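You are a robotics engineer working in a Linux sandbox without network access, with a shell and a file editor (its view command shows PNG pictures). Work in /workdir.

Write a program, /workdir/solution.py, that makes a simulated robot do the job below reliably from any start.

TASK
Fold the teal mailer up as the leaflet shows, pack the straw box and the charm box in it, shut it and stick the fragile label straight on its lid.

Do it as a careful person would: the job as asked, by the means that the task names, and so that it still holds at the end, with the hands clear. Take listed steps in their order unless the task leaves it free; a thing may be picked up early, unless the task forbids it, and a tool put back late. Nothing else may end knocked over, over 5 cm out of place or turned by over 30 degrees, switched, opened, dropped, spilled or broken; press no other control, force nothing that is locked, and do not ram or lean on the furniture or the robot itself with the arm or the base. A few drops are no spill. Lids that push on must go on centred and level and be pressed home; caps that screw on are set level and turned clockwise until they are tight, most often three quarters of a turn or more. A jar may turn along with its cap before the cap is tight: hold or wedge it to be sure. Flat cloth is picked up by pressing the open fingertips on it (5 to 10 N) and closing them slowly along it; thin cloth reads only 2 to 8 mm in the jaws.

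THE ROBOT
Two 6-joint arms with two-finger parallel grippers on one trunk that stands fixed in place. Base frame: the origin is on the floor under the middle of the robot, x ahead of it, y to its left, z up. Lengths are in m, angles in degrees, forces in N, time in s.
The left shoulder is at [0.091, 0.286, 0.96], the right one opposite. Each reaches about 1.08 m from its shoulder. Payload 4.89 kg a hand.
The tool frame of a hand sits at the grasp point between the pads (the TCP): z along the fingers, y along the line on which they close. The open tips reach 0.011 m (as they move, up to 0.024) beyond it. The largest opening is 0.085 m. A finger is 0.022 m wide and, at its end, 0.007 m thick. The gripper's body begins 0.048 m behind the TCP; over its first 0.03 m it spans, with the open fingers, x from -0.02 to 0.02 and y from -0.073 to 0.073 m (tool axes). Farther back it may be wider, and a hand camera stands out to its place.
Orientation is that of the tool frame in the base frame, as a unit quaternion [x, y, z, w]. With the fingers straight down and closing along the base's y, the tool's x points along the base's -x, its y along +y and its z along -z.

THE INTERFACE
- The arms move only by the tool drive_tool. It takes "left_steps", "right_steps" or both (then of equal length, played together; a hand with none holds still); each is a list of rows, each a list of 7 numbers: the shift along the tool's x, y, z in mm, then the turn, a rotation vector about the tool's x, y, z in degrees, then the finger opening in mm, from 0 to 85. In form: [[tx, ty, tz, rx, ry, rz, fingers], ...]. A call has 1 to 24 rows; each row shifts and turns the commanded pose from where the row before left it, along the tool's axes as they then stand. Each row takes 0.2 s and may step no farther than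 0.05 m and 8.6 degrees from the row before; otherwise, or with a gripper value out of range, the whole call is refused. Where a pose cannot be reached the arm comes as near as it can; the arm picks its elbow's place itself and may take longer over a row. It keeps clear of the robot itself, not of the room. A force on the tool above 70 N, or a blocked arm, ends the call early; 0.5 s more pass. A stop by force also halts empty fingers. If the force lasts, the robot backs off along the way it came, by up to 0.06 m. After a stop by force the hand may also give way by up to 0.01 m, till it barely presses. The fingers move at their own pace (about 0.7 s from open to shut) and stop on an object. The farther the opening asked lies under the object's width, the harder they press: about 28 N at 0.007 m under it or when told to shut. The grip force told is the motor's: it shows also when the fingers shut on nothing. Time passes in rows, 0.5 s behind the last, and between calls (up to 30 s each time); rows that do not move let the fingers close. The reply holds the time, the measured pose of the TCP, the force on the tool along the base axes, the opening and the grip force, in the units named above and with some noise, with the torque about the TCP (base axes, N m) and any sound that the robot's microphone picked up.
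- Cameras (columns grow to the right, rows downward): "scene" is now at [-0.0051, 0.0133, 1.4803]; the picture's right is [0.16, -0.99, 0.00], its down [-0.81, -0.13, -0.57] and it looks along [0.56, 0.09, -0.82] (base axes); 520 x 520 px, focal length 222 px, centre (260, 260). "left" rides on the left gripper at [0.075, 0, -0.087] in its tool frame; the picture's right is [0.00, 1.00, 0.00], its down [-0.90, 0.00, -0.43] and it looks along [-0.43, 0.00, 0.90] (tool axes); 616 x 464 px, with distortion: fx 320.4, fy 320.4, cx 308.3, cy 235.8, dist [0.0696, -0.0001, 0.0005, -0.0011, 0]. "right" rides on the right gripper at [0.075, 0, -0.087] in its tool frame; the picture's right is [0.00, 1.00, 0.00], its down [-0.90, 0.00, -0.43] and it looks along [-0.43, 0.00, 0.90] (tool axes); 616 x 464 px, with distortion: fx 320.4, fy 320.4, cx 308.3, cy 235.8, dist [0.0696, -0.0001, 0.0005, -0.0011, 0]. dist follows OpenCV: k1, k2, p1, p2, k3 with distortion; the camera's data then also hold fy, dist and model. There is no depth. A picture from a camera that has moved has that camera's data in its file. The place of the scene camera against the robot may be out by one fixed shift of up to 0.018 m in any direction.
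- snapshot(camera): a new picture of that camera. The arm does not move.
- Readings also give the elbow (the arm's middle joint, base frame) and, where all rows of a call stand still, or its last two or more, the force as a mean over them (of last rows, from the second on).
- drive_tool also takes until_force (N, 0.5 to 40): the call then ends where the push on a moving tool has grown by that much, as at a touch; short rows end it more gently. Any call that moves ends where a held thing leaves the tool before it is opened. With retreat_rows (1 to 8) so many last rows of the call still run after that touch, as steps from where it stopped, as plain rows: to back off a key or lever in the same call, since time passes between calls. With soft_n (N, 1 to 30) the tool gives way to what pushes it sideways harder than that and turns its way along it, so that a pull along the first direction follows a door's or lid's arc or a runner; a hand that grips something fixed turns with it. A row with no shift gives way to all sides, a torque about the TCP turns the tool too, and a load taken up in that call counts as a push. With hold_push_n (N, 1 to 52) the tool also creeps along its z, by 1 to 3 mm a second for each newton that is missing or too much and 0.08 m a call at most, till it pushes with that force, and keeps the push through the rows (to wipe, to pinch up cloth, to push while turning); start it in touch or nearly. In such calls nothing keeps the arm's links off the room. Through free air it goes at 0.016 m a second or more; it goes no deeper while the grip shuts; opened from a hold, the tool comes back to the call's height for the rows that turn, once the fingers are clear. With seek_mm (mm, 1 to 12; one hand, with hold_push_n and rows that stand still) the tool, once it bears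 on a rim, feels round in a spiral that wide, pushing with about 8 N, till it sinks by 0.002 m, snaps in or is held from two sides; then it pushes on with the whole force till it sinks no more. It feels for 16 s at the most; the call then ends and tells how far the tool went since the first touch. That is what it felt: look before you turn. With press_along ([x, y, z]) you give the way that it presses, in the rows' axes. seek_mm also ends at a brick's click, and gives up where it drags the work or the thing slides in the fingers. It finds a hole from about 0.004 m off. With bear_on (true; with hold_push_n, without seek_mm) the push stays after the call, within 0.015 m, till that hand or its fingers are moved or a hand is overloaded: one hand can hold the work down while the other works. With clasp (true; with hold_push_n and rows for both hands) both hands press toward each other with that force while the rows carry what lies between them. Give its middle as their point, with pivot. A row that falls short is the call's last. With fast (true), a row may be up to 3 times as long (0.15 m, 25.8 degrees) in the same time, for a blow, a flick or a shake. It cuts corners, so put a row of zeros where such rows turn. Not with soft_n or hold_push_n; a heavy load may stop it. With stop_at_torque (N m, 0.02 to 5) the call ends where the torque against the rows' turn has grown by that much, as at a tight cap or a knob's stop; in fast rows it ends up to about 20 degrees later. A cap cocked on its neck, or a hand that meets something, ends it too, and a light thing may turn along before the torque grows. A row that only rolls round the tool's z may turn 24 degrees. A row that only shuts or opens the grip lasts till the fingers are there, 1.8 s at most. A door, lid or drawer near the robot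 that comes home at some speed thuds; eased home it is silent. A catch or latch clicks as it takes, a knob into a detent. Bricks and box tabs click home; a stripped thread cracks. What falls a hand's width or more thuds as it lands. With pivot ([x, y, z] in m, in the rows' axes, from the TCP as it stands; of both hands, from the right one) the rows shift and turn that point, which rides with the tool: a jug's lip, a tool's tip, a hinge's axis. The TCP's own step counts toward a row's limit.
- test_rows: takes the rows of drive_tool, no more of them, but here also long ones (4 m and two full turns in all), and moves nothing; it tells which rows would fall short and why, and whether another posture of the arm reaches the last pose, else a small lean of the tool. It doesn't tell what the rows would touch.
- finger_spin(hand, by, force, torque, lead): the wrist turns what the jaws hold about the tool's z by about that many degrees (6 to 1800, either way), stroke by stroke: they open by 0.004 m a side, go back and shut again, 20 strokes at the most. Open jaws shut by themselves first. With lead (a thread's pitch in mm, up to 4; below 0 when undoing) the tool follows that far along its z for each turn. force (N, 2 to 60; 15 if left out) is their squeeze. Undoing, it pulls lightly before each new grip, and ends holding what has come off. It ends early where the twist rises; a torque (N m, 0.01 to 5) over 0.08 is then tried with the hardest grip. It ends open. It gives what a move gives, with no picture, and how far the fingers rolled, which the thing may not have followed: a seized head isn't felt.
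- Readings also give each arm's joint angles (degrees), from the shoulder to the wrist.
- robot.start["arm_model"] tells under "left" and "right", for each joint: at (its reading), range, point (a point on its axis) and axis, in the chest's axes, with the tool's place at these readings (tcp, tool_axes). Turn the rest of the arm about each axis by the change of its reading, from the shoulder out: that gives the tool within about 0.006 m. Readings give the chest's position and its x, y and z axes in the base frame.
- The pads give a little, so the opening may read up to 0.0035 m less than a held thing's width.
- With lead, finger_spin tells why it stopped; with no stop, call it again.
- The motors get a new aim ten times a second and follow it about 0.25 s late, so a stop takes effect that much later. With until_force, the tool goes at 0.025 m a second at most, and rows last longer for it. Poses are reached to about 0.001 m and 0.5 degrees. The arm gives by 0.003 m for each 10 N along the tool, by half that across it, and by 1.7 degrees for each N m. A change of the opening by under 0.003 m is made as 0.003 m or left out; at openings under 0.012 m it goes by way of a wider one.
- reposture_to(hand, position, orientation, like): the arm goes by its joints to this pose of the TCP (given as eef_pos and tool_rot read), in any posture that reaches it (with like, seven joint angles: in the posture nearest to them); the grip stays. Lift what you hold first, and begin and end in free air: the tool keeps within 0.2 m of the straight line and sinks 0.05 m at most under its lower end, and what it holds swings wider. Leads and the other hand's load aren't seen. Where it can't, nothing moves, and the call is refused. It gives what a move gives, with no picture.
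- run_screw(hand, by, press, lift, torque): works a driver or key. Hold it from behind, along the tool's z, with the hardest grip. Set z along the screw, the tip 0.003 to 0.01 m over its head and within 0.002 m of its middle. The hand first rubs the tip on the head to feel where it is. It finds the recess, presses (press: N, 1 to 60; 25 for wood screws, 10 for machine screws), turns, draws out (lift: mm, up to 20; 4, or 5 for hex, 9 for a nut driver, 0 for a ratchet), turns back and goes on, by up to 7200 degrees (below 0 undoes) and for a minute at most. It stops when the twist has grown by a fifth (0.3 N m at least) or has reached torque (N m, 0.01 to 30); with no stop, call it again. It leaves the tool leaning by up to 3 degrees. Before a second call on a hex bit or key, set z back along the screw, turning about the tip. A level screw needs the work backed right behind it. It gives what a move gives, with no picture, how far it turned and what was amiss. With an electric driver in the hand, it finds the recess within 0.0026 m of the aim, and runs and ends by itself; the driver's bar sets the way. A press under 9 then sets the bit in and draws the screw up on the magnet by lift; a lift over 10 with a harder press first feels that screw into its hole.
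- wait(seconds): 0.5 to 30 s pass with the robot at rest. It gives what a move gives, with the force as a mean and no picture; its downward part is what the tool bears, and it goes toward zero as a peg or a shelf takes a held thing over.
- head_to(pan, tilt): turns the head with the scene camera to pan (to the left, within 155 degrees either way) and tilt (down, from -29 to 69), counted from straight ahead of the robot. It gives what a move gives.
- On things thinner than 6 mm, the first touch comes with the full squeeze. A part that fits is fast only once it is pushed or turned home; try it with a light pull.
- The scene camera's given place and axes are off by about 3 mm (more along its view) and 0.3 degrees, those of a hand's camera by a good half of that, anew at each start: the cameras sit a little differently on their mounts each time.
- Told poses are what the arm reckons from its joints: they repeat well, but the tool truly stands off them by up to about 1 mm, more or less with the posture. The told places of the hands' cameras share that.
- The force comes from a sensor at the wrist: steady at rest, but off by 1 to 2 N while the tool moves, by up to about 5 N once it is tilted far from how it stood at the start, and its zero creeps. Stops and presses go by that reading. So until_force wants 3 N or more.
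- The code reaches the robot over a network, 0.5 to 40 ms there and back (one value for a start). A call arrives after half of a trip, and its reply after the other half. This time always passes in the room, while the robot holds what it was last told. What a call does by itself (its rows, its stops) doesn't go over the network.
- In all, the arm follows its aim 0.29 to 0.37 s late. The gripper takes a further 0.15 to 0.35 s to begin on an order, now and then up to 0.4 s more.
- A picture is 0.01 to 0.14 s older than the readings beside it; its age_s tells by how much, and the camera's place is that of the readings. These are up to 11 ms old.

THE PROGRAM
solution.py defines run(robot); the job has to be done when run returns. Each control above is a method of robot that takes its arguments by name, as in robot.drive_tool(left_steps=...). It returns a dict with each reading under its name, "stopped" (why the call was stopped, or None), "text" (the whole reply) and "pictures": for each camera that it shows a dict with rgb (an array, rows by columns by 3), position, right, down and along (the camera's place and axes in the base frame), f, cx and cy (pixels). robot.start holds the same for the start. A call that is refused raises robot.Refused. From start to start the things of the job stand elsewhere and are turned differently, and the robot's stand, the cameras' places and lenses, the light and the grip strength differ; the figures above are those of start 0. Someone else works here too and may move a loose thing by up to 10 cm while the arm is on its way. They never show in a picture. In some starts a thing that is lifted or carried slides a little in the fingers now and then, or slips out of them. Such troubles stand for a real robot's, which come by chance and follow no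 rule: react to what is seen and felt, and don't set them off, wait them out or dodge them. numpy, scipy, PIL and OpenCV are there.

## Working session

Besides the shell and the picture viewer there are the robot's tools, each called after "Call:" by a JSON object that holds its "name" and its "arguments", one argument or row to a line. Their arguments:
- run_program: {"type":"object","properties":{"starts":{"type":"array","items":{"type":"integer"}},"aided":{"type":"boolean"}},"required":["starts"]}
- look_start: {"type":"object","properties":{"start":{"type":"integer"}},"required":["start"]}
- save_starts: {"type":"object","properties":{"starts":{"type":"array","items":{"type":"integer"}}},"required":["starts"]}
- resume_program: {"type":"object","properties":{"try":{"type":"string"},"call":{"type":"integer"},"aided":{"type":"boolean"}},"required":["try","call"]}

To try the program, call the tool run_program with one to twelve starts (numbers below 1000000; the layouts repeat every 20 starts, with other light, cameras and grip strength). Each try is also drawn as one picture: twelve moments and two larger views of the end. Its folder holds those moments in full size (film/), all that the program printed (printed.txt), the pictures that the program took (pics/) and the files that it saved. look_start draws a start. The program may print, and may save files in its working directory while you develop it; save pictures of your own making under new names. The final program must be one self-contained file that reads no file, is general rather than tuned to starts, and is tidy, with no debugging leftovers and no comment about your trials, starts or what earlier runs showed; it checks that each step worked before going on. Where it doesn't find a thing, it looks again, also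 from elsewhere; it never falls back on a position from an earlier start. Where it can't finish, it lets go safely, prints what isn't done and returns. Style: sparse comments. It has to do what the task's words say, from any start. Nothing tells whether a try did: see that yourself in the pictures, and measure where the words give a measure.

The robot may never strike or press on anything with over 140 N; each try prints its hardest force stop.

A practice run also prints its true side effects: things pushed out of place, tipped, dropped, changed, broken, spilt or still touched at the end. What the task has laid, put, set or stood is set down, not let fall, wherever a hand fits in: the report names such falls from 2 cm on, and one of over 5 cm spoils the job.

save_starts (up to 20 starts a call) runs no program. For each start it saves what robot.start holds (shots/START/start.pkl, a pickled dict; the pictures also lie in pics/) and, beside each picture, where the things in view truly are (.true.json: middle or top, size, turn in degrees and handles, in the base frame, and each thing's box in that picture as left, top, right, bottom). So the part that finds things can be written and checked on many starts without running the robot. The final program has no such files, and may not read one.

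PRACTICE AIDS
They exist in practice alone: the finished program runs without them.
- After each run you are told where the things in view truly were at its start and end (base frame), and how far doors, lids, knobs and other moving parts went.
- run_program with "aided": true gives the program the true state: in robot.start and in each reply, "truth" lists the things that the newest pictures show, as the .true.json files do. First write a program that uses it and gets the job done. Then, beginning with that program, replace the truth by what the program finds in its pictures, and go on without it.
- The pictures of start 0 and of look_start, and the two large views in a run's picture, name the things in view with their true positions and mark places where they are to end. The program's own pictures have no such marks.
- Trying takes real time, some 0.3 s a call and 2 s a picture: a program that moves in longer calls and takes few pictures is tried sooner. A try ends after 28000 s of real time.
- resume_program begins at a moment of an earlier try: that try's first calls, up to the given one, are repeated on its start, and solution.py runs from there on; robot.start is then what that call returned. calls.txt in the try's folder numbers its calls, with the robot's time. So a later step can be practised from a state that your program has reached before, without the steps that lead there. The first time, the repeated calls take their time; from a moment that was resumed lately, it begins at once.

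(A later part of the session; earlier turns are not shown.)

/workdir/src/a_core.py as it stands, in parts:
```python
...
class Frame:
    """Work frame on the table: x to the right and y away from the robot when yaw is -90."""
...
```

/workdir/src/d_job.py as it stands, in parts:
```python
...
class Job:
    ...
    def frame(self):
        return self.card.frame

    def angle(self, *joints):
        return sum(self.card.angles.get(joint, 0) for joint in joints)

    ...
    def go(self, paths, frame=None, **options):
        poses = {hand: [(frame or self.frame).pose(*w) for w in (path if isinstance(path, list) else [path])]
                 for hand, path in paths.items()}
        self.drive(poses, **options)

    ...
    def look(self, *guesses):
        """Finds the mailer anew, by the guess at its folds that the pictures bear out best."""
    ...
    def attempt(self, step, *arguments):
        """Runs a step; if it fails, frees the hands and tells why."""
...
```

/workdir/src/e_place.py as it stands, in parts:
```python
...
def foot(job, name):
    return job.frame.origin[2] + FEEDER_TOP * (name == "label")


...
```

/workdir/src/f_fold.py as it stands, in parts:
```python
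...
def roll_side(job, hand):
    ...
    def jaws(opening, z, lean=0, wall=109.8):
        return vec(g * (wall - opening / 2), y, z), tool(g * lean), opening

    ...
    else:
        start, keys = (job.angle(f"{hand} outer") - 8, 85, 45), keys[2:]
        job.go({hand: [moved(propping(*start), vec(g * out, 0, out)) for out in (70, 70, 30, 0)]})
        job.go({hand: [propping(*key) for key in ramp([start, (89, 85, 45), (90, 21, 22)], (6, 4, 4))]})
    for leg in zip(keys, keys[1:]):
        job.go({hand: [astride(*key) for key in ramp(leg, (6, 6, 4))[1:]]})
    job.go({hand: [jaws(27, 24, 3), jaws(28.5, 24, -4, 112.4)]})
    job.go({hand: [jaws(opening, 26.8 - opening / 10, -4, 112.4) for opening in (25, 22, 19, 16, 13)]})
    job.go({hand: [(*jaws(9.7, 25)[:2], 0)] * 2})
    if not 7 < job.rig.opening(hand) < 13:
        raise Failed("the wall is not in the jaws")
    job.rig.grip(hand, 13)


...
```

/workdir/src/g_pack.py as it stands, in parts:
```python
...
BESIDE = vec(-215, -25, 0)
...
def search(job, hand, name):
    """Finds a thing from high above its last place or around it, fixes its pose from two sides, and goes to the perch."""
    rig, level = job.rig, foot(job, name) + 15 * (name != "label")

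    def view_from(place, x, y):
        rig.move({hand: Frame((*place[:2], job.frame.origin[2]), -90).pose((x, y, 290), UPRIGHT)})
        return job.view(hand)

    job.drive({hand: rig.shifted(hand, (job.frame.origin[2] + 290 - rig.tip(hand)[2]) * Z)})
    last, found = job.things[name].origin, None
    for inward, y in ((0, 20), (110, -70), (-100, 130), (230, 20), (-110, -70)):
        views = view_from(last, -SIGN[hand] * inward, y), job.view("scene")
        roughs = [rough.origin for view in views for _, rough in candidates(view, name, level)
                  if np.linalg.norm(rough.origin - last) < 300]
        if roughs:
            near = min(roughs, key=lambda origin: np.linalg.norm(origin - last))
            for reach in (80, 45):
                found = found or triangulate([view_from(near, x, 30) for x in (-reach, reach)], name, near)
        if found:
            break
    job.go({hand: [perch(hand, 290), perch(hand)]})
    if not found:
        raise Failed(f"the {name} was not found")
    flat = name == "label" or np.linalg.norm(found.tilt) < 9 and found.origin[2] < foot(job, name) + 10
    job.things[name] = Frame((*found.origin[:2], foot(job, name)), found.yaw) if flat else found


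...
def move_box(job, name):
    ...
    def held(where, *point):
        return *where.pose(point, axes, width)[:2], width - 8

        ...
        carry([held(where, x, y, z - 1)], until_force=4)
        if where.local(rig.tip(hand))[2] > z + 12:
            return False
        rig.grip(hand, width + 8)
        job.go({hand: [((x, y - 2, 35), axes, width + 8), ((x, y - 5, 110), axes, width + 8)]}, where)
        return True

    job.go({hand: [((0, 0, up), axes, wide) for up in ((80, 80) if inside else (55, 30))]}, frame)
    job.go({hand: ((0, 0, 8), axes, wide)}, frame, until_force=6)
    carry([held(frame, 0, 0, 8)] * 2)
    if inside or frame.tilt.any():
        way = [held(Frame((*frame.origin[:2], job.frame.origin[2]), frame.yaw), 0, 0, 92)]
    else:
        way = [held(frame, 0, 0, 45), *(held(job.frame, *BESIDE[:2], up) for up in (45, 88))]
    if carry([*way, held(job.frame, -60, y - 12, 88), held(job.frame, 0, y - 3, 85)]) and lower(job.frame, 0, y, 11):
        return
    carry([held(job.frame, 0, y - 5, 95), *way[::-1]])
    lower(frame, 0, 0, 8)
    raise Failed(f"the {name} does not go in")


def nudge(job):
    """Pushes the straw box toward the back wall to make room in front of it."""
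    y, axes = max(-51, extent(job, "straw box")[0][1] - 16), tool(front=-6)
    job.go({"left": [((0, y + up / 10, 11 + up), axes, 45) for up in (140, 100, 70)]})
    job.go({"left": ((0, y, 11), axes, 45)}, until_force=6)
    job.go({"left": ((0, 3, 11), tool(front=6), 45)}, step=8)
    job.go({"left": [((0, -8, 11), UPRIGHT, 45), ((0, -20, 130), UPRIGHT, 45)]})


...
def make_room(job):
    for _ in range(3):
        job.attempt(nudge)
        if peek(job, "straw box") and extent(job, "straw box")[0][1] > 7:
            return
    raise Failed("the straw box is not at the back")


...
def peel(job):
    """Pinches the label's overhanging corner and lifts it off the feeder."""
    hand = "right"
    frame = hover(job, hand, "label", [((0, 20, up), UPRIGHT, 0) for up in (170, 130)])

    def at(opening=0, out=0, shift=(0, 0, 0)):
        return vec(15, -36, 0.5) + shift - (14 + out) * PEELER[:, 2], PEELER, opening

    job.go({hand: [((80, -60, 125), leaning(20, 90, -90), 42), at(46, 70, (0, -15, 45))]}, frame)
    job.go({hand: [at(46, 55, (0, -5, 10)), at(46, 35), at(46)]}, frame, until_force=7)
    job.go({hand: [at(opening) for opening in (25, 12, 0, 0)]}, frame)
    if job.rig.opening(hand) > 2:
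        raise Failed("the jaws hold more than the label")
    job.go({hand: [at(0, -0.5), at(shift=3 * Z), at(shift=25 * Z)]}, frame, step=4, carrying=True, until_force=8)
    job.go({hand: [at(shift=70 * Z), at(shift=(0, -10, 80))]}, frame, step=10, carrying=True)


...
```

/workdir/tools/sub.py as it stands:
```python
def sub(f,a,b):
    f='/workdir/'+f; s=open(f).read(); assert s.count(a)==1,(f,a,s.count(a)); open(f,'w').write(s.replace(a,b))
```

```bash
cd /workdir && cat dev/trace.py b.sh build.sh sm.sh tools/end.py rs.sh dev/drop.py lg.sh; ls; ls runs | tail -30
```

```text
# ---- development tracing ----
import json, pickle, sys, time, traceback
np.set_printoptions(suppress=True, linewidth=220, precision=1)
_TN = {'front wall': 'front', 'back wall': 'back', 'lid': 'lid', 'tuck flap': 'tuck'}
for _s in HANDS:
    _TN.update({_s + ' outer wall': _s + ' outer', _s + ' wall top': _s + ' top', _s + ' inner wall': _s + ' inner', _s + ' lid wing': _s + ' wing', _s + ' front ear': _s + ' front ear', _s + ' back ear': _s + ' back ear'})
_log = open('log.txt', 'w')
def _say(*a): print(*a, file=_log, flush=True)
def _short(n): return ''.join(w[0] for w in n.split()) if ' ' in n else n[0].upper()
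class Dbg:
    def __init__(s, robot):
        s.r = robot; s.start = robot.start; s.truth = {}; s.seen = []; s.n = 0; s.Refused = robot.Refused; s.clock = 0; s.fresh = {}; s.note(robot.start)
    def note(s, rep):
        tr = rep.get('truth'); s.clock = rep.get('clock', s.clock)
        if tr:
            s.seen = tr
            for t in tr: s.truth[t['name']] = t; s.fresh[t['name']] = s.n
        for l in rep.get('text', '').split('\n'):
            if l and not l.startswith(('taken', 'clock', 'left_', 'right_', 'chest', 'head', 'left joints', 'right joints', 'stops so far', 'hardest press')) and 'changed by as much' not in l: _say('   >>', s.n, l[:160])
        return rep
    def __getattr__(s, k):
        f = getattr(s.r, k)
        def g(**kw):
            s.n += 1; rep = f(**kw)
            return s.note(rep) if k != 'test_rows' else rep
        return g
    def angles(s, age=0): return {v: s.truth['teal mailer ' + k]['now'] for k, v in _TN.items() if s.fresh.get('teal mailer ' + k, -99) >= s.n - age}
    def pose(s, f, age=0):
        if s.fresh.get('teal mailer', -99) < s.n - age: return ''
        m = s.truth['teal mailer']; return '%s %.0f t%g' % (np.round(f.local(1000 * vec(*m['centre']))).astype(int), wrap(m['yaw'] - f.yaw), m['tilt'])
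_J = []
def _where():
    fs = [f for f in traceback.extract_stack()[:-2] if f.name not in ('go', 'drive', 'move', 'grip', 'ensure', 'step', '<lambda>', '_move', '_look')]
    return '%s:%d' % (fs[-1].name, fs[-1].lineno)
def _state(tag):
    j = _J[0]; r = j.rig.robot
    _say('#%d %s |' % (r.n, tag), ' '.join('%s%s%s w%.1f/%.0f' % (h[0], np.round(j.frame.local(j.rig.tip(h))).astype(int), np.round(j.force(h)).astype(int), j.rig.opening(h), j.rig.squeeze(h)) for h in HANDS), '|', r.pose(j.frame), ' '.join('%s=%.0f' % (_short(k), v) for k, v in sorted(r.angles().items()) if abs(v) > 1.5))
_m0, _w0, _l0, _i0, _v0 = Rig.move, Rig.wait, Job.look, Job.__init__, Job.view
def _move(s, *a, **k):
    ok = _m0(s, *a, **k); _state(_where() + ('' if ok else ' STOPPED')); return ok
def _wait(s, *a, **k): _w0(s, *a, **k); _state('wait')
def _init(s, robot): _i0(s, robot); _J[:] = [s]; s.shots = []
def _view(s, camera, picture=None):
    picture = picture or s.rig.picture(camera)
    hands = [(s.rig.tip(h), s.rig.pose(h)[1], s.rig.opening(h)) for h in HANDS]
    s.shots.append(dict(n=s.rig.robot.n, camera=camera, picture={**picture, 'rgb': cv2.imencode('.png', picture['rgb'])[1]}, hands=hands, mount=s.cameras[camera].mount.copy(), cast=(s.cameras[camera].cast, s.cameras[camera].greys), truth=dict(s.rig.robot.truth), frame=(s.frame.origin, s.frame.yaw), angles=dict(s.card.angles), locked=dict(s.locked)))
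    return _v0(s, camera, picture)
def _look(s, *a):
    expected = a[0] if a else None
    r = s.rig.robot; n = len(s.shots); t = time.process_time(); before = s.frame
    try: out = _l0(s, *a)
    finally:
        for x in s.shots[n:]: x['expected'] = expected; x['look'] = n
    T = r.angles(4); sup = [s.card.support([v]) for v in out]
    _say('#%d LOOK %s moved %s %.1f err %s sup %s %.1fs |' % (r.n, _where(), before.local(s.frame.origin)[:2], s.frame.yaw - before.yaw, r.pose(s.frame, 4), ['%d/%d' % (x.sum(), len(x)) for x in sup], time.process_time() - t),
         ' '.join('%s=%.0f%s' % (_short(k), v, '(%.0f)' % T[k] if k in T and abs(T[k] - v) > 1.5 else '') for k, v in sorted(s.card.angles.items()) if abs(v) > 1.5 or abs(T.get(k, 0)) > 1.5))
    s.saves[r.n] = dict(frame=(list(s.frame.origin), s.frame.yaw), angles={k: float(v) for k, v in s.card.angles.items()}, locked=dict(s.locked), edge=s.edge and float(s.edge), mounts={k: list(v.mount) for k, v in s.cameras.items()}, casts={k: (v.cast.tolist(), v.greys) for k, v in s.cameras.items()}, things={k: (list(v.origin), v.yaw) for k, v in s.things.items()}, aim={h: [np.asarray(x).tolist() for x in a] for h, a in s.rig.aim.items()}, ways={h: [[np.asarray(x).tolist() for x in p] for p in w] for h, w in s.ways_out.items()})
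    return out
_s0 = spot
def spot(job, name, views):
    f = _s0(job, name, views); r = job.rig.robot; k = name if name != 'label' else 'fragile label'; t = r.truth.get(k)
    if len(views) <= 2: _say('#%d SPOT %s' % (r.n, name), f and (job.frame.local(f.origin), round(f.yaw - job.frame.yaw, 1)), 'true', t and r.fresh[k] >= r.n - 1 and (job.frame.local(1000 * vec(*t['centre'])), round(t['yaw'] - job.frame.yaw, 1), t.get('tilt')))
    return f
_q0 = search
def search(job, hand, name):
    _q0(job, hand, name); f = job.things[name]; t = job.rig.robot.truth.get(name if name != 'label' else 'fragile label')
    _say('#%d SEARCH %s' % (job.rig.robot.n, name), job.frame.local(f.world((0, 0, THINGS[name][1][2] / 2))), round(f.yaw - job.frame.yaw, 1), f.tilt, 'true', t and (job.frame.local(1000 * vec(*t['centre'])), round(t['yaw'] - job.frame.yaw, 1), t.get('tilt')))
_r0 = Rig.resync
def _resync(s, hands):
    b = dict(s.aim); _r0(s, hands)
    for h in hands:
        if s.aim[h] is not b[h]: _say('#%d RESYNC' % s.robot.n, h, s.aim[h][0] - b[h][0], '%.1f' % np.degrees(Rotation.from_matrix(s.aim[h][1].T @ b[h][1]).magnitude()))
Rig.resync = _resync
Rig.move, Rig.wait, Job.look, Job.__init__, Job.view, Job.saves = _move, _wait, _look, _init, _view, {}
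def restore(robot, d):
    j = Job(robot); j.card = Card(Frame(*d['frame']), d['angles']); j.edge = d['edge']; j.locked = d.get('locked', {})
    for k, v in d['mounts'].items(): j.cameras[k].mount[:] = v
    for k, v in d.get('casts', {}).items(): j.cameras[k].cast, j.cameras[k].greys = np.float32(v[0]), v[1]
    j.things = {k: Frame(*v) for k, v in d['things'].items()}
    j.ways_out = {h: [(np.array(p[0]), np.array(p[1]), p[2]) for p in w] for h, w in d['ways'].items()}
    j.rig.aim = {h: (np.array(p[0]), np.array(p[1]), p[2]) for h, p in d['aim'].items()}
    return j
_a0 = Job.withdraw
def _withdraw(s):
    _say('#%d TROUBLE' % s.rig.robot.n, repr(sys.exc_info()[1]), [f.name for f in traceback.extract_tb(sys.exc_info()[2])][1:]); _a0(s)
Job.withdraw = _withdraw
_run0 = run
def run(robot):
    robot = Dbg(robot)
    try: (globals().get('resumed') or _run0)(robot)
    except Failed as e: print('FAILED', e, 'at call', robot.n); _say(traceback.format_exc())
    finally:
        if _J:
            j = _J[0]; pickle.dump(j.shots, open('shots.pkl', 'wb')); json.dump(j.saves, open('saves.json', 'w')); _say('mounts', [c.mount for c in j.cameras.values()])
#!/bin/bash
cd /workdir; ./build.sh src/[a-h]_*.py dev/trace.py "$@"
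#!/bin/bash
cd /workdir; cat "$@" > solution.py; mkdir -p /tmp/imp; cd /tmp/imp; python3 -c "
import runpy,dis,builtins,types
g=runpy.run_path('/workdir/solution.py')
def walk(c):
    for i in dis.get_instructions(c):
        if i.opname=='LOAD_GLOBAL' and i.argval not in g and not hasattr(builtins,i.argval): print('UNDEFINED',i.argval,'in',c.co_name)
    for k in c.co_consts:
        if isinstance(k,types.CodeType): walk(k)
walk(compile(open('/workdir/solution.py').read(),'s','exec'))"
#!/bin/bash
# sm.sh RUN : one summary per start of a run
cd /workdir; for d in $(ls -d runs/${1}_* | sort -V); do echo "== $d $(cat $d/printed.txt | head -3)"; ./lg.sh ${d#runs/} | grep -E "TROUBLE|>>|STOPPED|RESYNC" | grep -vE "carry.*STOPPED|click, click|changed by|held thing left" | cut -c1-170; python3 - $d <<'Q'
import sys,re,collections
L=open(sys.argv[1]+'/log.txt').read().split('\n')
looks=[l for l in L if ' LOOK ' in l]
f=0
for l in L:
    for m in re.finditer(r'\]\[ *(-?\d+) +(-?\d+) +(-?\d+)\]',l):
        v=sum(int(x)**2 for x in m.groups())**.5
        if v>f: f,w=v,l.split()[1]
print('   looks',len(looks),'seats',sum('seat_side' in l for l in L),'max force %.0f'%f,w,'last',L[-3][:40] if len(L)>3 else '')
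Q
done
import sys,glob,re
for d in sorted(glob.glob('/workdir/runs/%s_*'%sys.argv[1]),key=lambda d:int(d.split('start')[1])):
    L=open(d+'/log.txt').read().split('\n')
    r=[l for l in L if 'roll_side' in l]
    print(d.split('start')[1], 'leg2', ' '.join(re.findall(r' (?:B|lt|li)=\d+',r[6])) if len(r)>6 else '', 'set_back',sum('set_back' in l for l in L),'pry',sum('pry' in l and 'wait' not in l for l in L))
#!/bin/bash
# rs.sh RUN CALL 'python body using job' : builds a resume program from the look that ended at that call (numbers as in log.txt)
cd /workdir; python3 - "$@" <<'P'
import sys,glob,json
d=sorted(glob.glob('runs/%s*'%sys.argv[1]))[-1]; S=json.load(open(d+'/saves.json'))[sys.argv[2]]
body='\n'.join('    '+l for l in sys.argv[3].split('\n'))
open('dev/resume.py','w').write('\n\ndef resumed(robot):\n    robot.n = %s\n    job = restore(robot, %r)\n%s\n'%(sys.argv[2],S,body))
print(d)
P
./b.sh dev/resume.py


def drop(job, name, x, up=88):
    hand, rig = "left", job.rig
    azimuth, width, y = GRASPS[name]
    axes = leaning(0, azimuth)
    frame = hover(job, hand, name, [((0, 0, u), axes, min(85, width + 28)) for u in (150, 80)], [job.frame.pose(BESIDE + 150 * Z, axes, width)])
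    job.go({hand: [((0, 0, u), axes, min(85, width + (9 if in_mailer(job, name) else 28))) for u in (80, 30, 8)]}, frame)
    job.go({hand: [((0, 0, 8), axes, width - 8)] * 2 + [((0, 0, 88), axes, width - 8)]}, frame)
    job.go({hand: ((x, y - 10, up), axes, width - 8)})
    rig.grip(hand, width + 6); rig.wait(1)
    job.withdraw(); job.look()
    t = rig.robot.truth[name]
    print(name, x, job.frame.local(1000 * vec(*t['centre'])).round(), round(wrap(t['yaw'] - job.frame.yaw, 180)), t.get('tilt'), t.get('foot_top_z'), rig.robot.n - rig.robot.fresh[name])
#!/bin/bash
# lg.sh [run-prefix] : log of a run, finished folds left out
cd /workdir; d=$(ls -d runs/${1}* | sort -V | tail -1)
sed -E 's/array//g; s/np.float64//g; s/\[ */[/g; s/  */ /g; s/ (lbe|lfe|rbe|rfe)=(89|9[0-9]|-2[5-8])(\([0-9]+\))?//g; s/ (lo|ro|li|lt|ri|rt)=(8[6-9]|9[0-5])(\((8[6-9]|9[0-5])\))?\b\)?//g; s/ (B|F)=(89|90|91) / /g; s/ (B|F)=(89|90|91)( |$)/\3/g; s/ -?0 t0//' $d/log.txt | cut -c1-220
__pycache__
b.sh
build.sh
dev
last.sh
lg.sh
pics
rs.sh
runs
shots
sm.sh
solution.py
src
start0
tools
v.sh
view
078_start57
078_start59
079_start59
080_start59
081_start59
082_start59
083_start60
083_start61
083_start62
083_start63
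083_start64
083_start65
083_start66
083_start67
083_start68
083_start69
083_start70
083_start71
084_start38
085_start64
086_start61
086_start70
086_start72
086_start73
086_start74
086_start75
086_start76
086_start77
086_start78
086_start79
```

```bash
cd /workdir && ./lg.sh 086_start75 | grep -nE "set_back|square_back" | cut -c1-200; ./lg.sh 086_start74 | grep -E "SEARCH|SPOT" | cut -c1-200; ./lg.sh 086_start76 | grep -B3 -A3 "move_box.*STOPPED" | cut -c1-200
```

```text
110:#148 set_back:1060 | l[-39 69 222][1 -2 -2] w2.9/36 r[45 -67 35][-1 1 7] w2.9/36 | [1 -1 2] 0 t1 B=88
114:#154 LOOK square_back:1534 moved [0.2 -0.2] 0.0 err [1 -1 2] sup ['200/214', '102/112', '15/16'] 0.6s | B=86 li=22 lw=2
118:#158 set_back:1060 | l[-38 68 221][1 -1 -1] w2.9/36 r[45 -67 35][-1 1 6] w2.9/36 | [1 -1 2]
124:#165 LOOK square_back:1534 moved [0.4 0.1] -0.1 err [0 -1 2] sup ['204/218', '104/111', '15/16'] 0.7s | B=85 li=22 lw=2
128:#169 set_back:1060 | l[-40 70 222][1 -2 -1] w2.9/36 r[44 -67 35][-2 1 4] w2.9/36 | [0 -1 2] B=88
132:#175 LOOK square_back:1534 moved [-0.1 -0.1] 0.1 err [0 -1 2] sup ['199/213', '105/112', '16/17'] 0.6s | B=87 li=22 lw=2
#218 SPOT straw box (([-358.7, 21. , 0. ]), -3.6) true (([-359.7, 19.6, 8.5]), -3.7, 0)
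#229 SPOT straw box (([0.2, -5.2, 0. ]), 0.2) true (([0.4, -5.7, 11.5]), 0.4, 0)
#237 SPOT straw box (([-0.3, 36.7, 0. ]), 0.7) true (([-0.6, 36.2, 11.5]), 0.5, 0)
#239 SPOT charm box (([-307.3, 148.7, 0. ]), 26.2) true (([-306.8, 147.9, 9.5]), 26.5, 0)
#249 SEARCH charm box [-307.3 147.6 9.3] 25.6 [-5.2 -7.7] true (([-306.8, 147.9, 9.5]), 26.5, 0)
#278 SEARCH charm box [-292. 402.5 10. ] -4.3 [0. 0.] true (([-292.9, 403.5, 9.5]), -3.8, 0)
#280 SPOT charm box (([-292.9, 403.3, 0. ]), -3.3) true (([-292.9, 403.5, 9.5]), -3.8, 0)
#218 hover:1277 | l[-362 59 82][-1 0 1] w73.3/0 r[205 -56 200][-1 0 1] w0.0/30 | [1 -1 1]
#219 SPOT straw box (([-353.3, 54.7, 0. ]), -1.1) true (([-354.3, 53.6, 8.6]), -1.4, 0)
#220 move_box:1352 | l[-353 55 30][0 -1 2] w73.3/0 r[205 -55 200][-1 1 1] w0.0/30 | [1 -1 1]
#221 move_box:1353 STOPPED | l[-353 55 13][-2 1 2] w73.3/0 r[205 -55 200][-1 1 1] w0.0/30 | [1 -1 1]
#221 TROUBLE Failed("stopped in row 1 (left hand): the force on the tool changed by as much as was asked; the commanded pose now lies on the row's line, as far along as the tool got") ['move_box', 'go
#222 withdraw:730 | l[-353 55 16][-1 0 2] w81.9/0 r[205 -55 200][-1 1 1] w0.0/29 | [1 -1 1]
#223 withdraw:731 | l[-353 55 66][-1 -1 1] w81.9/0 r[205 -55 200][-1 1 1] w0.0/30 | [1 -1 1]
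```

```bash
cd /workdir && python3 - <<'P'
exec(open('tools/sub.py').read())
sub('src/g_pack.py', '''    flat = name == "label" or np.linalg.norm(found.tilt) < 9 and found.origin[2] < foot(job, name) + 10
''', '''    flat = name == "label" or found.origin[2] < foot(job, name) + 8
''')
sub('src/g_pack.py', '''    if inside or frame.tilt.any():
        way = [held(Frame((*frame.origin[:2], job.frame.origin[2]), frame.yaw), 0, 0, 92)]
    else:
        way = [held(frame, 0, 0, 45), *(held(job.frame, *BESIDE[:2], up) for up in (45, 88))]
''', '''    lift = 92 if inside or frame.tilt.any() else 45
    way = [held(Frame((*frame.origin[:2], job.frame.origin[2]), frame.yaw), 0, 0, lift)]
    if not inside:
        way += [held(job.frame, *BESIDE[:2], up) for up in (lift, 88)]
''')
sub('src/g_pack.py', "axes, wide)}, frame, until_force=6)", "axes, wide)}, frame, until_force=10)")
sub('src/g_pack.py', "axes, 45)}, until_force=6)", "axes, 45)}, until_force=9)")
sub('src/g_pack.py', "at(46)]}, frame, until_force=7)", "at(46)]}, frame, until_force=9)")
s=open('src/f_fold.py').read()
s=s.replace("until_force=8)","until_force=10)")
s=s.replace("job.go({hand: [(*jaws(9.7, 25)[:2], 0)] * 2})","job.go({hand: [(*jaws(9.7, 25)[:2], 0)] * 7})")
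open('src/f_fold.py','w').write(s)
sub('src/h_main.py', '''    for _ in range(3):
        if "back" not in job.locked and not 87.5 < job.angle("back") < 90.5:
            job.attempt(set_back, "left", 89)
            job.look({"back": (89, 75, 98)})
''','''    aim = 89
    for _ in range(3):
        if "back" not in job.locked and not 87.5 < job.angle("back") < 90.5:
            job.attempt(set_back, "left", aim)
            job.look({"back": (89, 75, 98)})
            aim = np.clip(aim + 89 - job.angle("back"), 87, 91)
''')
P
./b.sh
```

```text
(no output)
```

Call:
{"name": "run_program", "arguments": {
  "starts": [74,80,81,82,83,84,85,86,87,88,89,90],
  "aided": true
}}

```text
start 74: the program ran to its end; ended at 664 s after 325 calls; force stops 0; side effects: none; picture: runs/087_start74/film.png
truly, at the start (base frame, m): teal mailer middle [0.705, -0.139, 0.741], turned -112.0 degrees; straw box middle [0.66, 0.268, 0.749], turned -96.0 degrees; teal mailer inside top [0.709, -0.14, 0.743], turned -112.0 degrees; charm box middle [0.789, 0.21, 0.75], turned -66.0 degrees; fragile label middle [0.694, -0.461, 0.815], turned -101.0 degrees; teal mailer right front ear middle [0.564, -0.227, 0.741], turned to -0.0 degrees (shut 90.0, open 0.0); teal mailer right wall top middle [0.639, -0.302, 0.741], turned to 0.0 degrees (shut 90.0, open 0.0); teal mailer right outer wall middle [0.652, -0.269, 0.741], turned to 0.0 degrees (shut 90.0, open 0.0); teal mailer left front ear middle [0.666, 0.023, 0.741], turned to -0.0 degrees (shut 90.0, open 0.0); teal mailer right inner wall middle [0.625, -0.335, 0.741], turned to 0.0 degrees (shut 90.0, open 0.0); teal mailer front wall middle [0.614, -0.101, 0.741], turned to 0.0 degrees (shut 90.0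, open 0.0); teal mailer left inner wall middle [0.785, 0.058, 0.741], turned to 0.0 degrees (shut 90.0, open 0.0); teal mailer left wall top middle [0.772, 0.025, 0.741], turned to 0.0 degrees (shut 90.0, open 0.0); teal mailer left outer wall middle [0.759, -0.008, 0.741], turned to 0.0 degrees (shut 90.0, open 0.0); teal mailer right back ear middle [0.745, -0.3, 0.741], turned to 0.0 degrees (shut 90.0, open 0.0); label feeder middle [0.732, -0.468, 0.777], turned -101.0 degrees
truly, at the end (base frame, m): fragile label middle [0.62, -0.112, 0.806], turned -92.0 degrees; teal mailer right wall top middle [0.618, -0.199, 0.806], turned to 93.3 degrees (shut 90.0, open 0.0); teal mailer left wall top middle [0.623, 0.011, 0.806], turned to 91.9 degrees (shut 90.0, open 0.0); teal mailer right outer wall middle [0.618, -0.203, 0.774], turned to 89.6 degrees (shut 90.0, open 0.0); teal mailer left outer wall middle [0.623, 0.014, 0.774], turned to 89.6 degrees (shut 90.0, open 0.0); teal mailer right lid wing middle [0.618, -0.188, 0.78], turned to 98.4 degrees (shut 90.0, open 0.0); teal mailer left lid wing middle [0.623, -0.001, 0.78], turned to 99.6 degrees (shut 90.0, open 0.0); teal mailer right inner wall middle [0.618, -0.196, 0.774], turned to 86.1 degrees (shut 90.0, open 0.0); teal mailer left inner wall middle [0.623, 0.007, 0.774], turned to 87.5 degrees (shut 90.0, open 0.0); teal mailer lid middle [0.621, -0.094, 0.804], turned to 91.5 degrees (shut 90.0, open 0.0); teal mailer front wall middle [0.554, -0.092, 0.774], turned to 89.4 degrees (shut 90.0, open 0.0); teal mailer tuck flap middle [0.557, -0.093, 0.773], turned to 88.1 degrees (shut 90.0, open 0.0); label feeder middle [0.732, -0.468, 0.777], turned -101.0 degrees; teal mailer back wall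 middle [0.687, -0.096, 0.774], turned to 90.6 degrees (shut 90.0, open 0.0)
truly, parts that move: teal mailer right front ear turns from 90 (shut) to 0 (open) degrees: -0 at the start, -10 to 163.5 on the way, 89.6 at the end; teal mailer right wall top turns from 90 (shut) to 0 (open) degrees: 0 at the start, -0.3 to 98.9 on the way, 93.3 at the end; teal mailer right outer wall turns from 90 (shut) to 0 (open) degrees: 0 at the start, 0 to 90.5 on the way, 89.6 at the end; teal mailer left front ear turns from 90 (shut) to 0 (open) degrees: -0 at the start, -10 to 162.3 on the way, 89.6 at the end; teal mailer right inner wall turns from 90 (shut) to 0 (open) degrees: 0 at the start, 0 to 109.8 on the way, 86.1 at the end; teal mailer front wall turns from 90 (shut) to 0 (open) degrees: 0 at the start, 0 to 139.7 on the way, 89.4 at the end; teal mailer left inner wall turns from 90 (shut) to 0 (open) degrees: 0 at the start, 0 to 111.1 on the way, 87.5 at the end; teal mailer left wall top turns from 90 (shut) to 0 (open) degrees: 0 at the start, 0 to 98.1 on the way, 91.9 at the end

start 80: the program ran to its end; ended at 666 s after 331 calls; force stops 0; side effects: none; picture: runs/087_start80/film.png
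truly, at the start (base frame, m): teal mailer middle [0.733, 0.076, 0.741], turned -67.0 degrees; straw box middle [0.725, 0.464, 0.749], turned -110.0 degrees; teal mailer inside top [0.737, 0.077, 0.743], turned -67.0 degrees; charm box middle [0.823, 0.427, 0.75], turned -103.0 degrees; fragile label middle [0.782, -0.246, 0.815], turned -106.0 degrees; teal mailer right front ear middle [0.695, -0.087, 0.741], turned to -0.0 degrees (shut 90.0, open 0.0); teal mailer left inner wall middle [0.651, 0.271, 0.741], turned to 0.0 degrees (shut 90.0, open 0.0); teal mailer front wall middle [0.642, 0.037, 0.741], turned to 0.0 degrees (shut 90.0, open 0.0); teal mailer left wall top middle [0.665, 0.239, 0.741], turned to 0.0 degrees (shut 90.0, open 0.0); teal mailer left front ear middle [0.591, 0.162, 0.741], turned to -0.0 degrees (shut 90.0, open 0.0); teal mailer left outer wall middle [0.679, 0.206, 0.741], turned to 0.0 degrees (shut 90.0, open 0.0); teal mailer right outer wall middle [0.787, -0.055, 0.741], turned to 0.0 degrees (shut 90.0, open 0.0); teal mailer right wall top middle [0.801, -0.088, 0.741], turned to 0.0 degrees (shut 90.0, open 0.0); label feeder middle [0.819, -0.257, 0.777], turned -106.0 degrees; teal mailer right inner wall middle [0.815, -0.12, 0.741], turned to 0.0 degrees (shut 90.0, open 0.0); teal mailer left back ear middle [0.771, 0.238, 0.741], turned to 0.0 degrees (shut 90.0, open 0.0)
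truly, at the end (base frame, m): fragile label middle [0.67, 0.108, 0.806], turned -89.0 degrees; teal mailer right wall top middle [0.673, 0.021, 0.806], turned to 92.4 degrees (shut 90.0, open 0.0); teal mailer left wall top middle [0.669, 0.231, 0.806], turned to 90.9 degrees (shut 90.0, open 0.0); teal mailer right outer wall middle [0.673, 0.018, 0.774], turned to 89.6 degrees (shut 90.0, open 0.0); teal mailer left outer wall middle [0.669, 0.235, 0.774], turned to 89.6 degrees (shut 90.0, open 0.0); teal mailer right lid wing middle [0.673, 0.033, 0.78], turned to 98.4 degrees (shut 90.0, open 0.0); teal mailer right inner wall middle [0.672, 0.025, 0.774], turned to 86.9 degrees (shut 90.0, open 0.0); teal mailer left lid wing middle [0.669, 0.22, 0.78], turned to 98.7 degrees (shut 90.0, open 0.0); teal mailer left inner wall middle [0.669, 0.228, 0.774], turned to 88.5 degrees (shut 90.0, open 0.0); teal mailer lid middle [0.672, 0.126, 0.804], turned to 91.5 degrees (shut 90.0, open 0.0); teal mailer front wall middle [0.604, 0.125, 0.774], turned to 89.4 degrees (shut 90.0, open 0.0); teal mailer tuck flap middle [0.607, 0.125, 0.773], turned to 88.1 degrees (shut 90.0, open 0.0); teal mailer back wall middle [0.737, 0.127, 0.774], turned to 90.6 degrees (shut 90.0, open 0.0); label feeder middle [0.819, -0.257, 0.777], turned -106.0 degrees
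truly, parts that move: teal mailer right front ear turns from 90 (shut) to 0 (open) degrees: -0 at the start, -9.5 to 162.3 on the way, 89.6 at the end; teal mailer left inner wall turns from 90 (shut) to 0 (open) degrees: 0 at the start, 0 to 112 on the way, 88.5 at the end; teal mailer front wall turns from 90 (shut) to 0 (open) degrees: 0 at the start, 0 to 139.5 on the way, 89.4 at the end; teal mailer left wall top turns from 90 (shut) to 0 (open) degrees: 0 at the start, 0 to 93.6 on the way, 90.9 at the end; teal mailer left front ear turns from 90 (shut) to 0 (open) degrees: -0 at the start, -9.5 to 165.9 on the way, 89.6 at the end; teal mailer left outer wall turns from 90 (shut) to 0 (open) degrees: 0 at the start, -0.1 to 90.7 on the way, 89.6 at the end; teal mailer right outer wall turns from 90 (shut) to 0 (open) degrees: 0 at the start, -0.1 to 90.5 on the way, 89.6 at the end; teal mailer right wall top turns from 90 (shut) to 0 (open) degrees: 0 at the start, -0.2 to 98.1 on the way, 92.4 at the end

start 81: the program ran to its end; ended at 645 s after 328 calls; force stops 0; side effects: none; picture: runs/087_start81/film.png
truly, at the start (base frame, m): teal mailer middle [0.563, 0.028, 0.741], turned -76.0 degrees; straw box middle [0.581, 0.426, 0.749], turned -95.0 degrees; teal mailer inside top [0.566, 0.029, 0.743], turned -76.0 degrees; charm box middle [0.663, 0.394, 0.75], turned -95.0 degrees; fragile label middle [0.637, -0.301, 0.815], turned -88.0 degrees; teal mailer right front ear middle [0.501, -0.126, 0.741], turned to -0.0 degrees (shut 90.0, open 0.0); teal mailer right outer wall middle [0.597, -0.108, 0.741], turned to 0.0 degrees (shut 90.0, open 0.0); teal mailer right wall top middle [0.606, -0.143, 0.741],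 turned to 0.0 degrees (shut 90.0, open 0.0); teal mailer right inner wall middle [0.615, -0.177, 0.741], turned to 0.0 degrees (shut 90.0, open 0.0); teal mailer right back ear middle [0.69, -0.078, 0.741], turned to 0.0 degrees (shut 90.0, open 0.0); teal mailer front wall middle [0.467, 0.004, 0.741], turned to 0.0 degrees (shut 90.0, open 0.0); label feeder middle [0.674, -0.3, 0.777], turned -88.0 degrees; teal mailer back wall middle [0.659, 0.053, 0.741], turned to -0.0 degrees (shut 90.0, open 0.0); teal mailer right lid wing middle [0.784, -0.041, 0.741], turned to 0.0 degrees (shut 90.0, open 0.0); teal mailer left front ear middle [0.435, 0.135, 0.741], turned to -0.0 degrees (shut 90.0, open 0.0); teal mailer left inner wall middle [0.51, 0.234, 0.741], turned to 0.0 degrees (shut 90.0, open 0.0)
truly, at the end (base frame, m): fragile label middle [0.529, 0.058, 0.806], turned -88.0 degrees; teal mailer right wall top middle [0.532, -0.031, 0.806], turned to 93.3 degrees (shut 90.0, open 0.0); teal mailer left wall top middle [0.524, 0.179, 0.806], turned to 92.1 degrees (shut 90.0, open 0.0); teal mailer right outer wall middle [0.532, -0.034, 0.774], turned to 89.6 degrees (shut 90.0, open 0.0); teal mailer left outer wall middle [0.524, 0.183, 0.774], turned to 89.6 degrees (shut 90.0, open 0.0); teal mailer right lid wing middle [0.532, -0.019, 0.78], turned to 98.9 degrees (shut 90.0, open 0.0); teal mailer left lid wing middle [0.525, 0.168, 0.78], turned to 98.5 degrees (shut 90.0, open 0.0); teal mailer right inner wall middle [0.531, -0.027, 0.774], turned to 86.0 degrees (shut 90.0, open 0.0); teal mailer left inner wall middle [0.524, 0.176, 0.774], turned to 87.3 degrees (shut 90.0, open 0.0); teal mailer lid middle [0.529, 0.074, 0.804], turned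 to 91.5 degrees (shut 90.0, open 0.0); teal mailer front wall middle [0.461, 0.072, 0.774], turned to 89.4 degrees (shut 90.0, open 0.0); teal mailer tuck flap middle [0.464, 0.072, 0.773], turned to 88.1 degrees (shut 90.0, open 0.0); teal mailer back wall middle [0.594, 0.077, 0.774], turned to 90.6 degrees (shut 90.0, open 0.0); label feeder middle [0.674, -0.3, 0.777], turned -88.0 degrees
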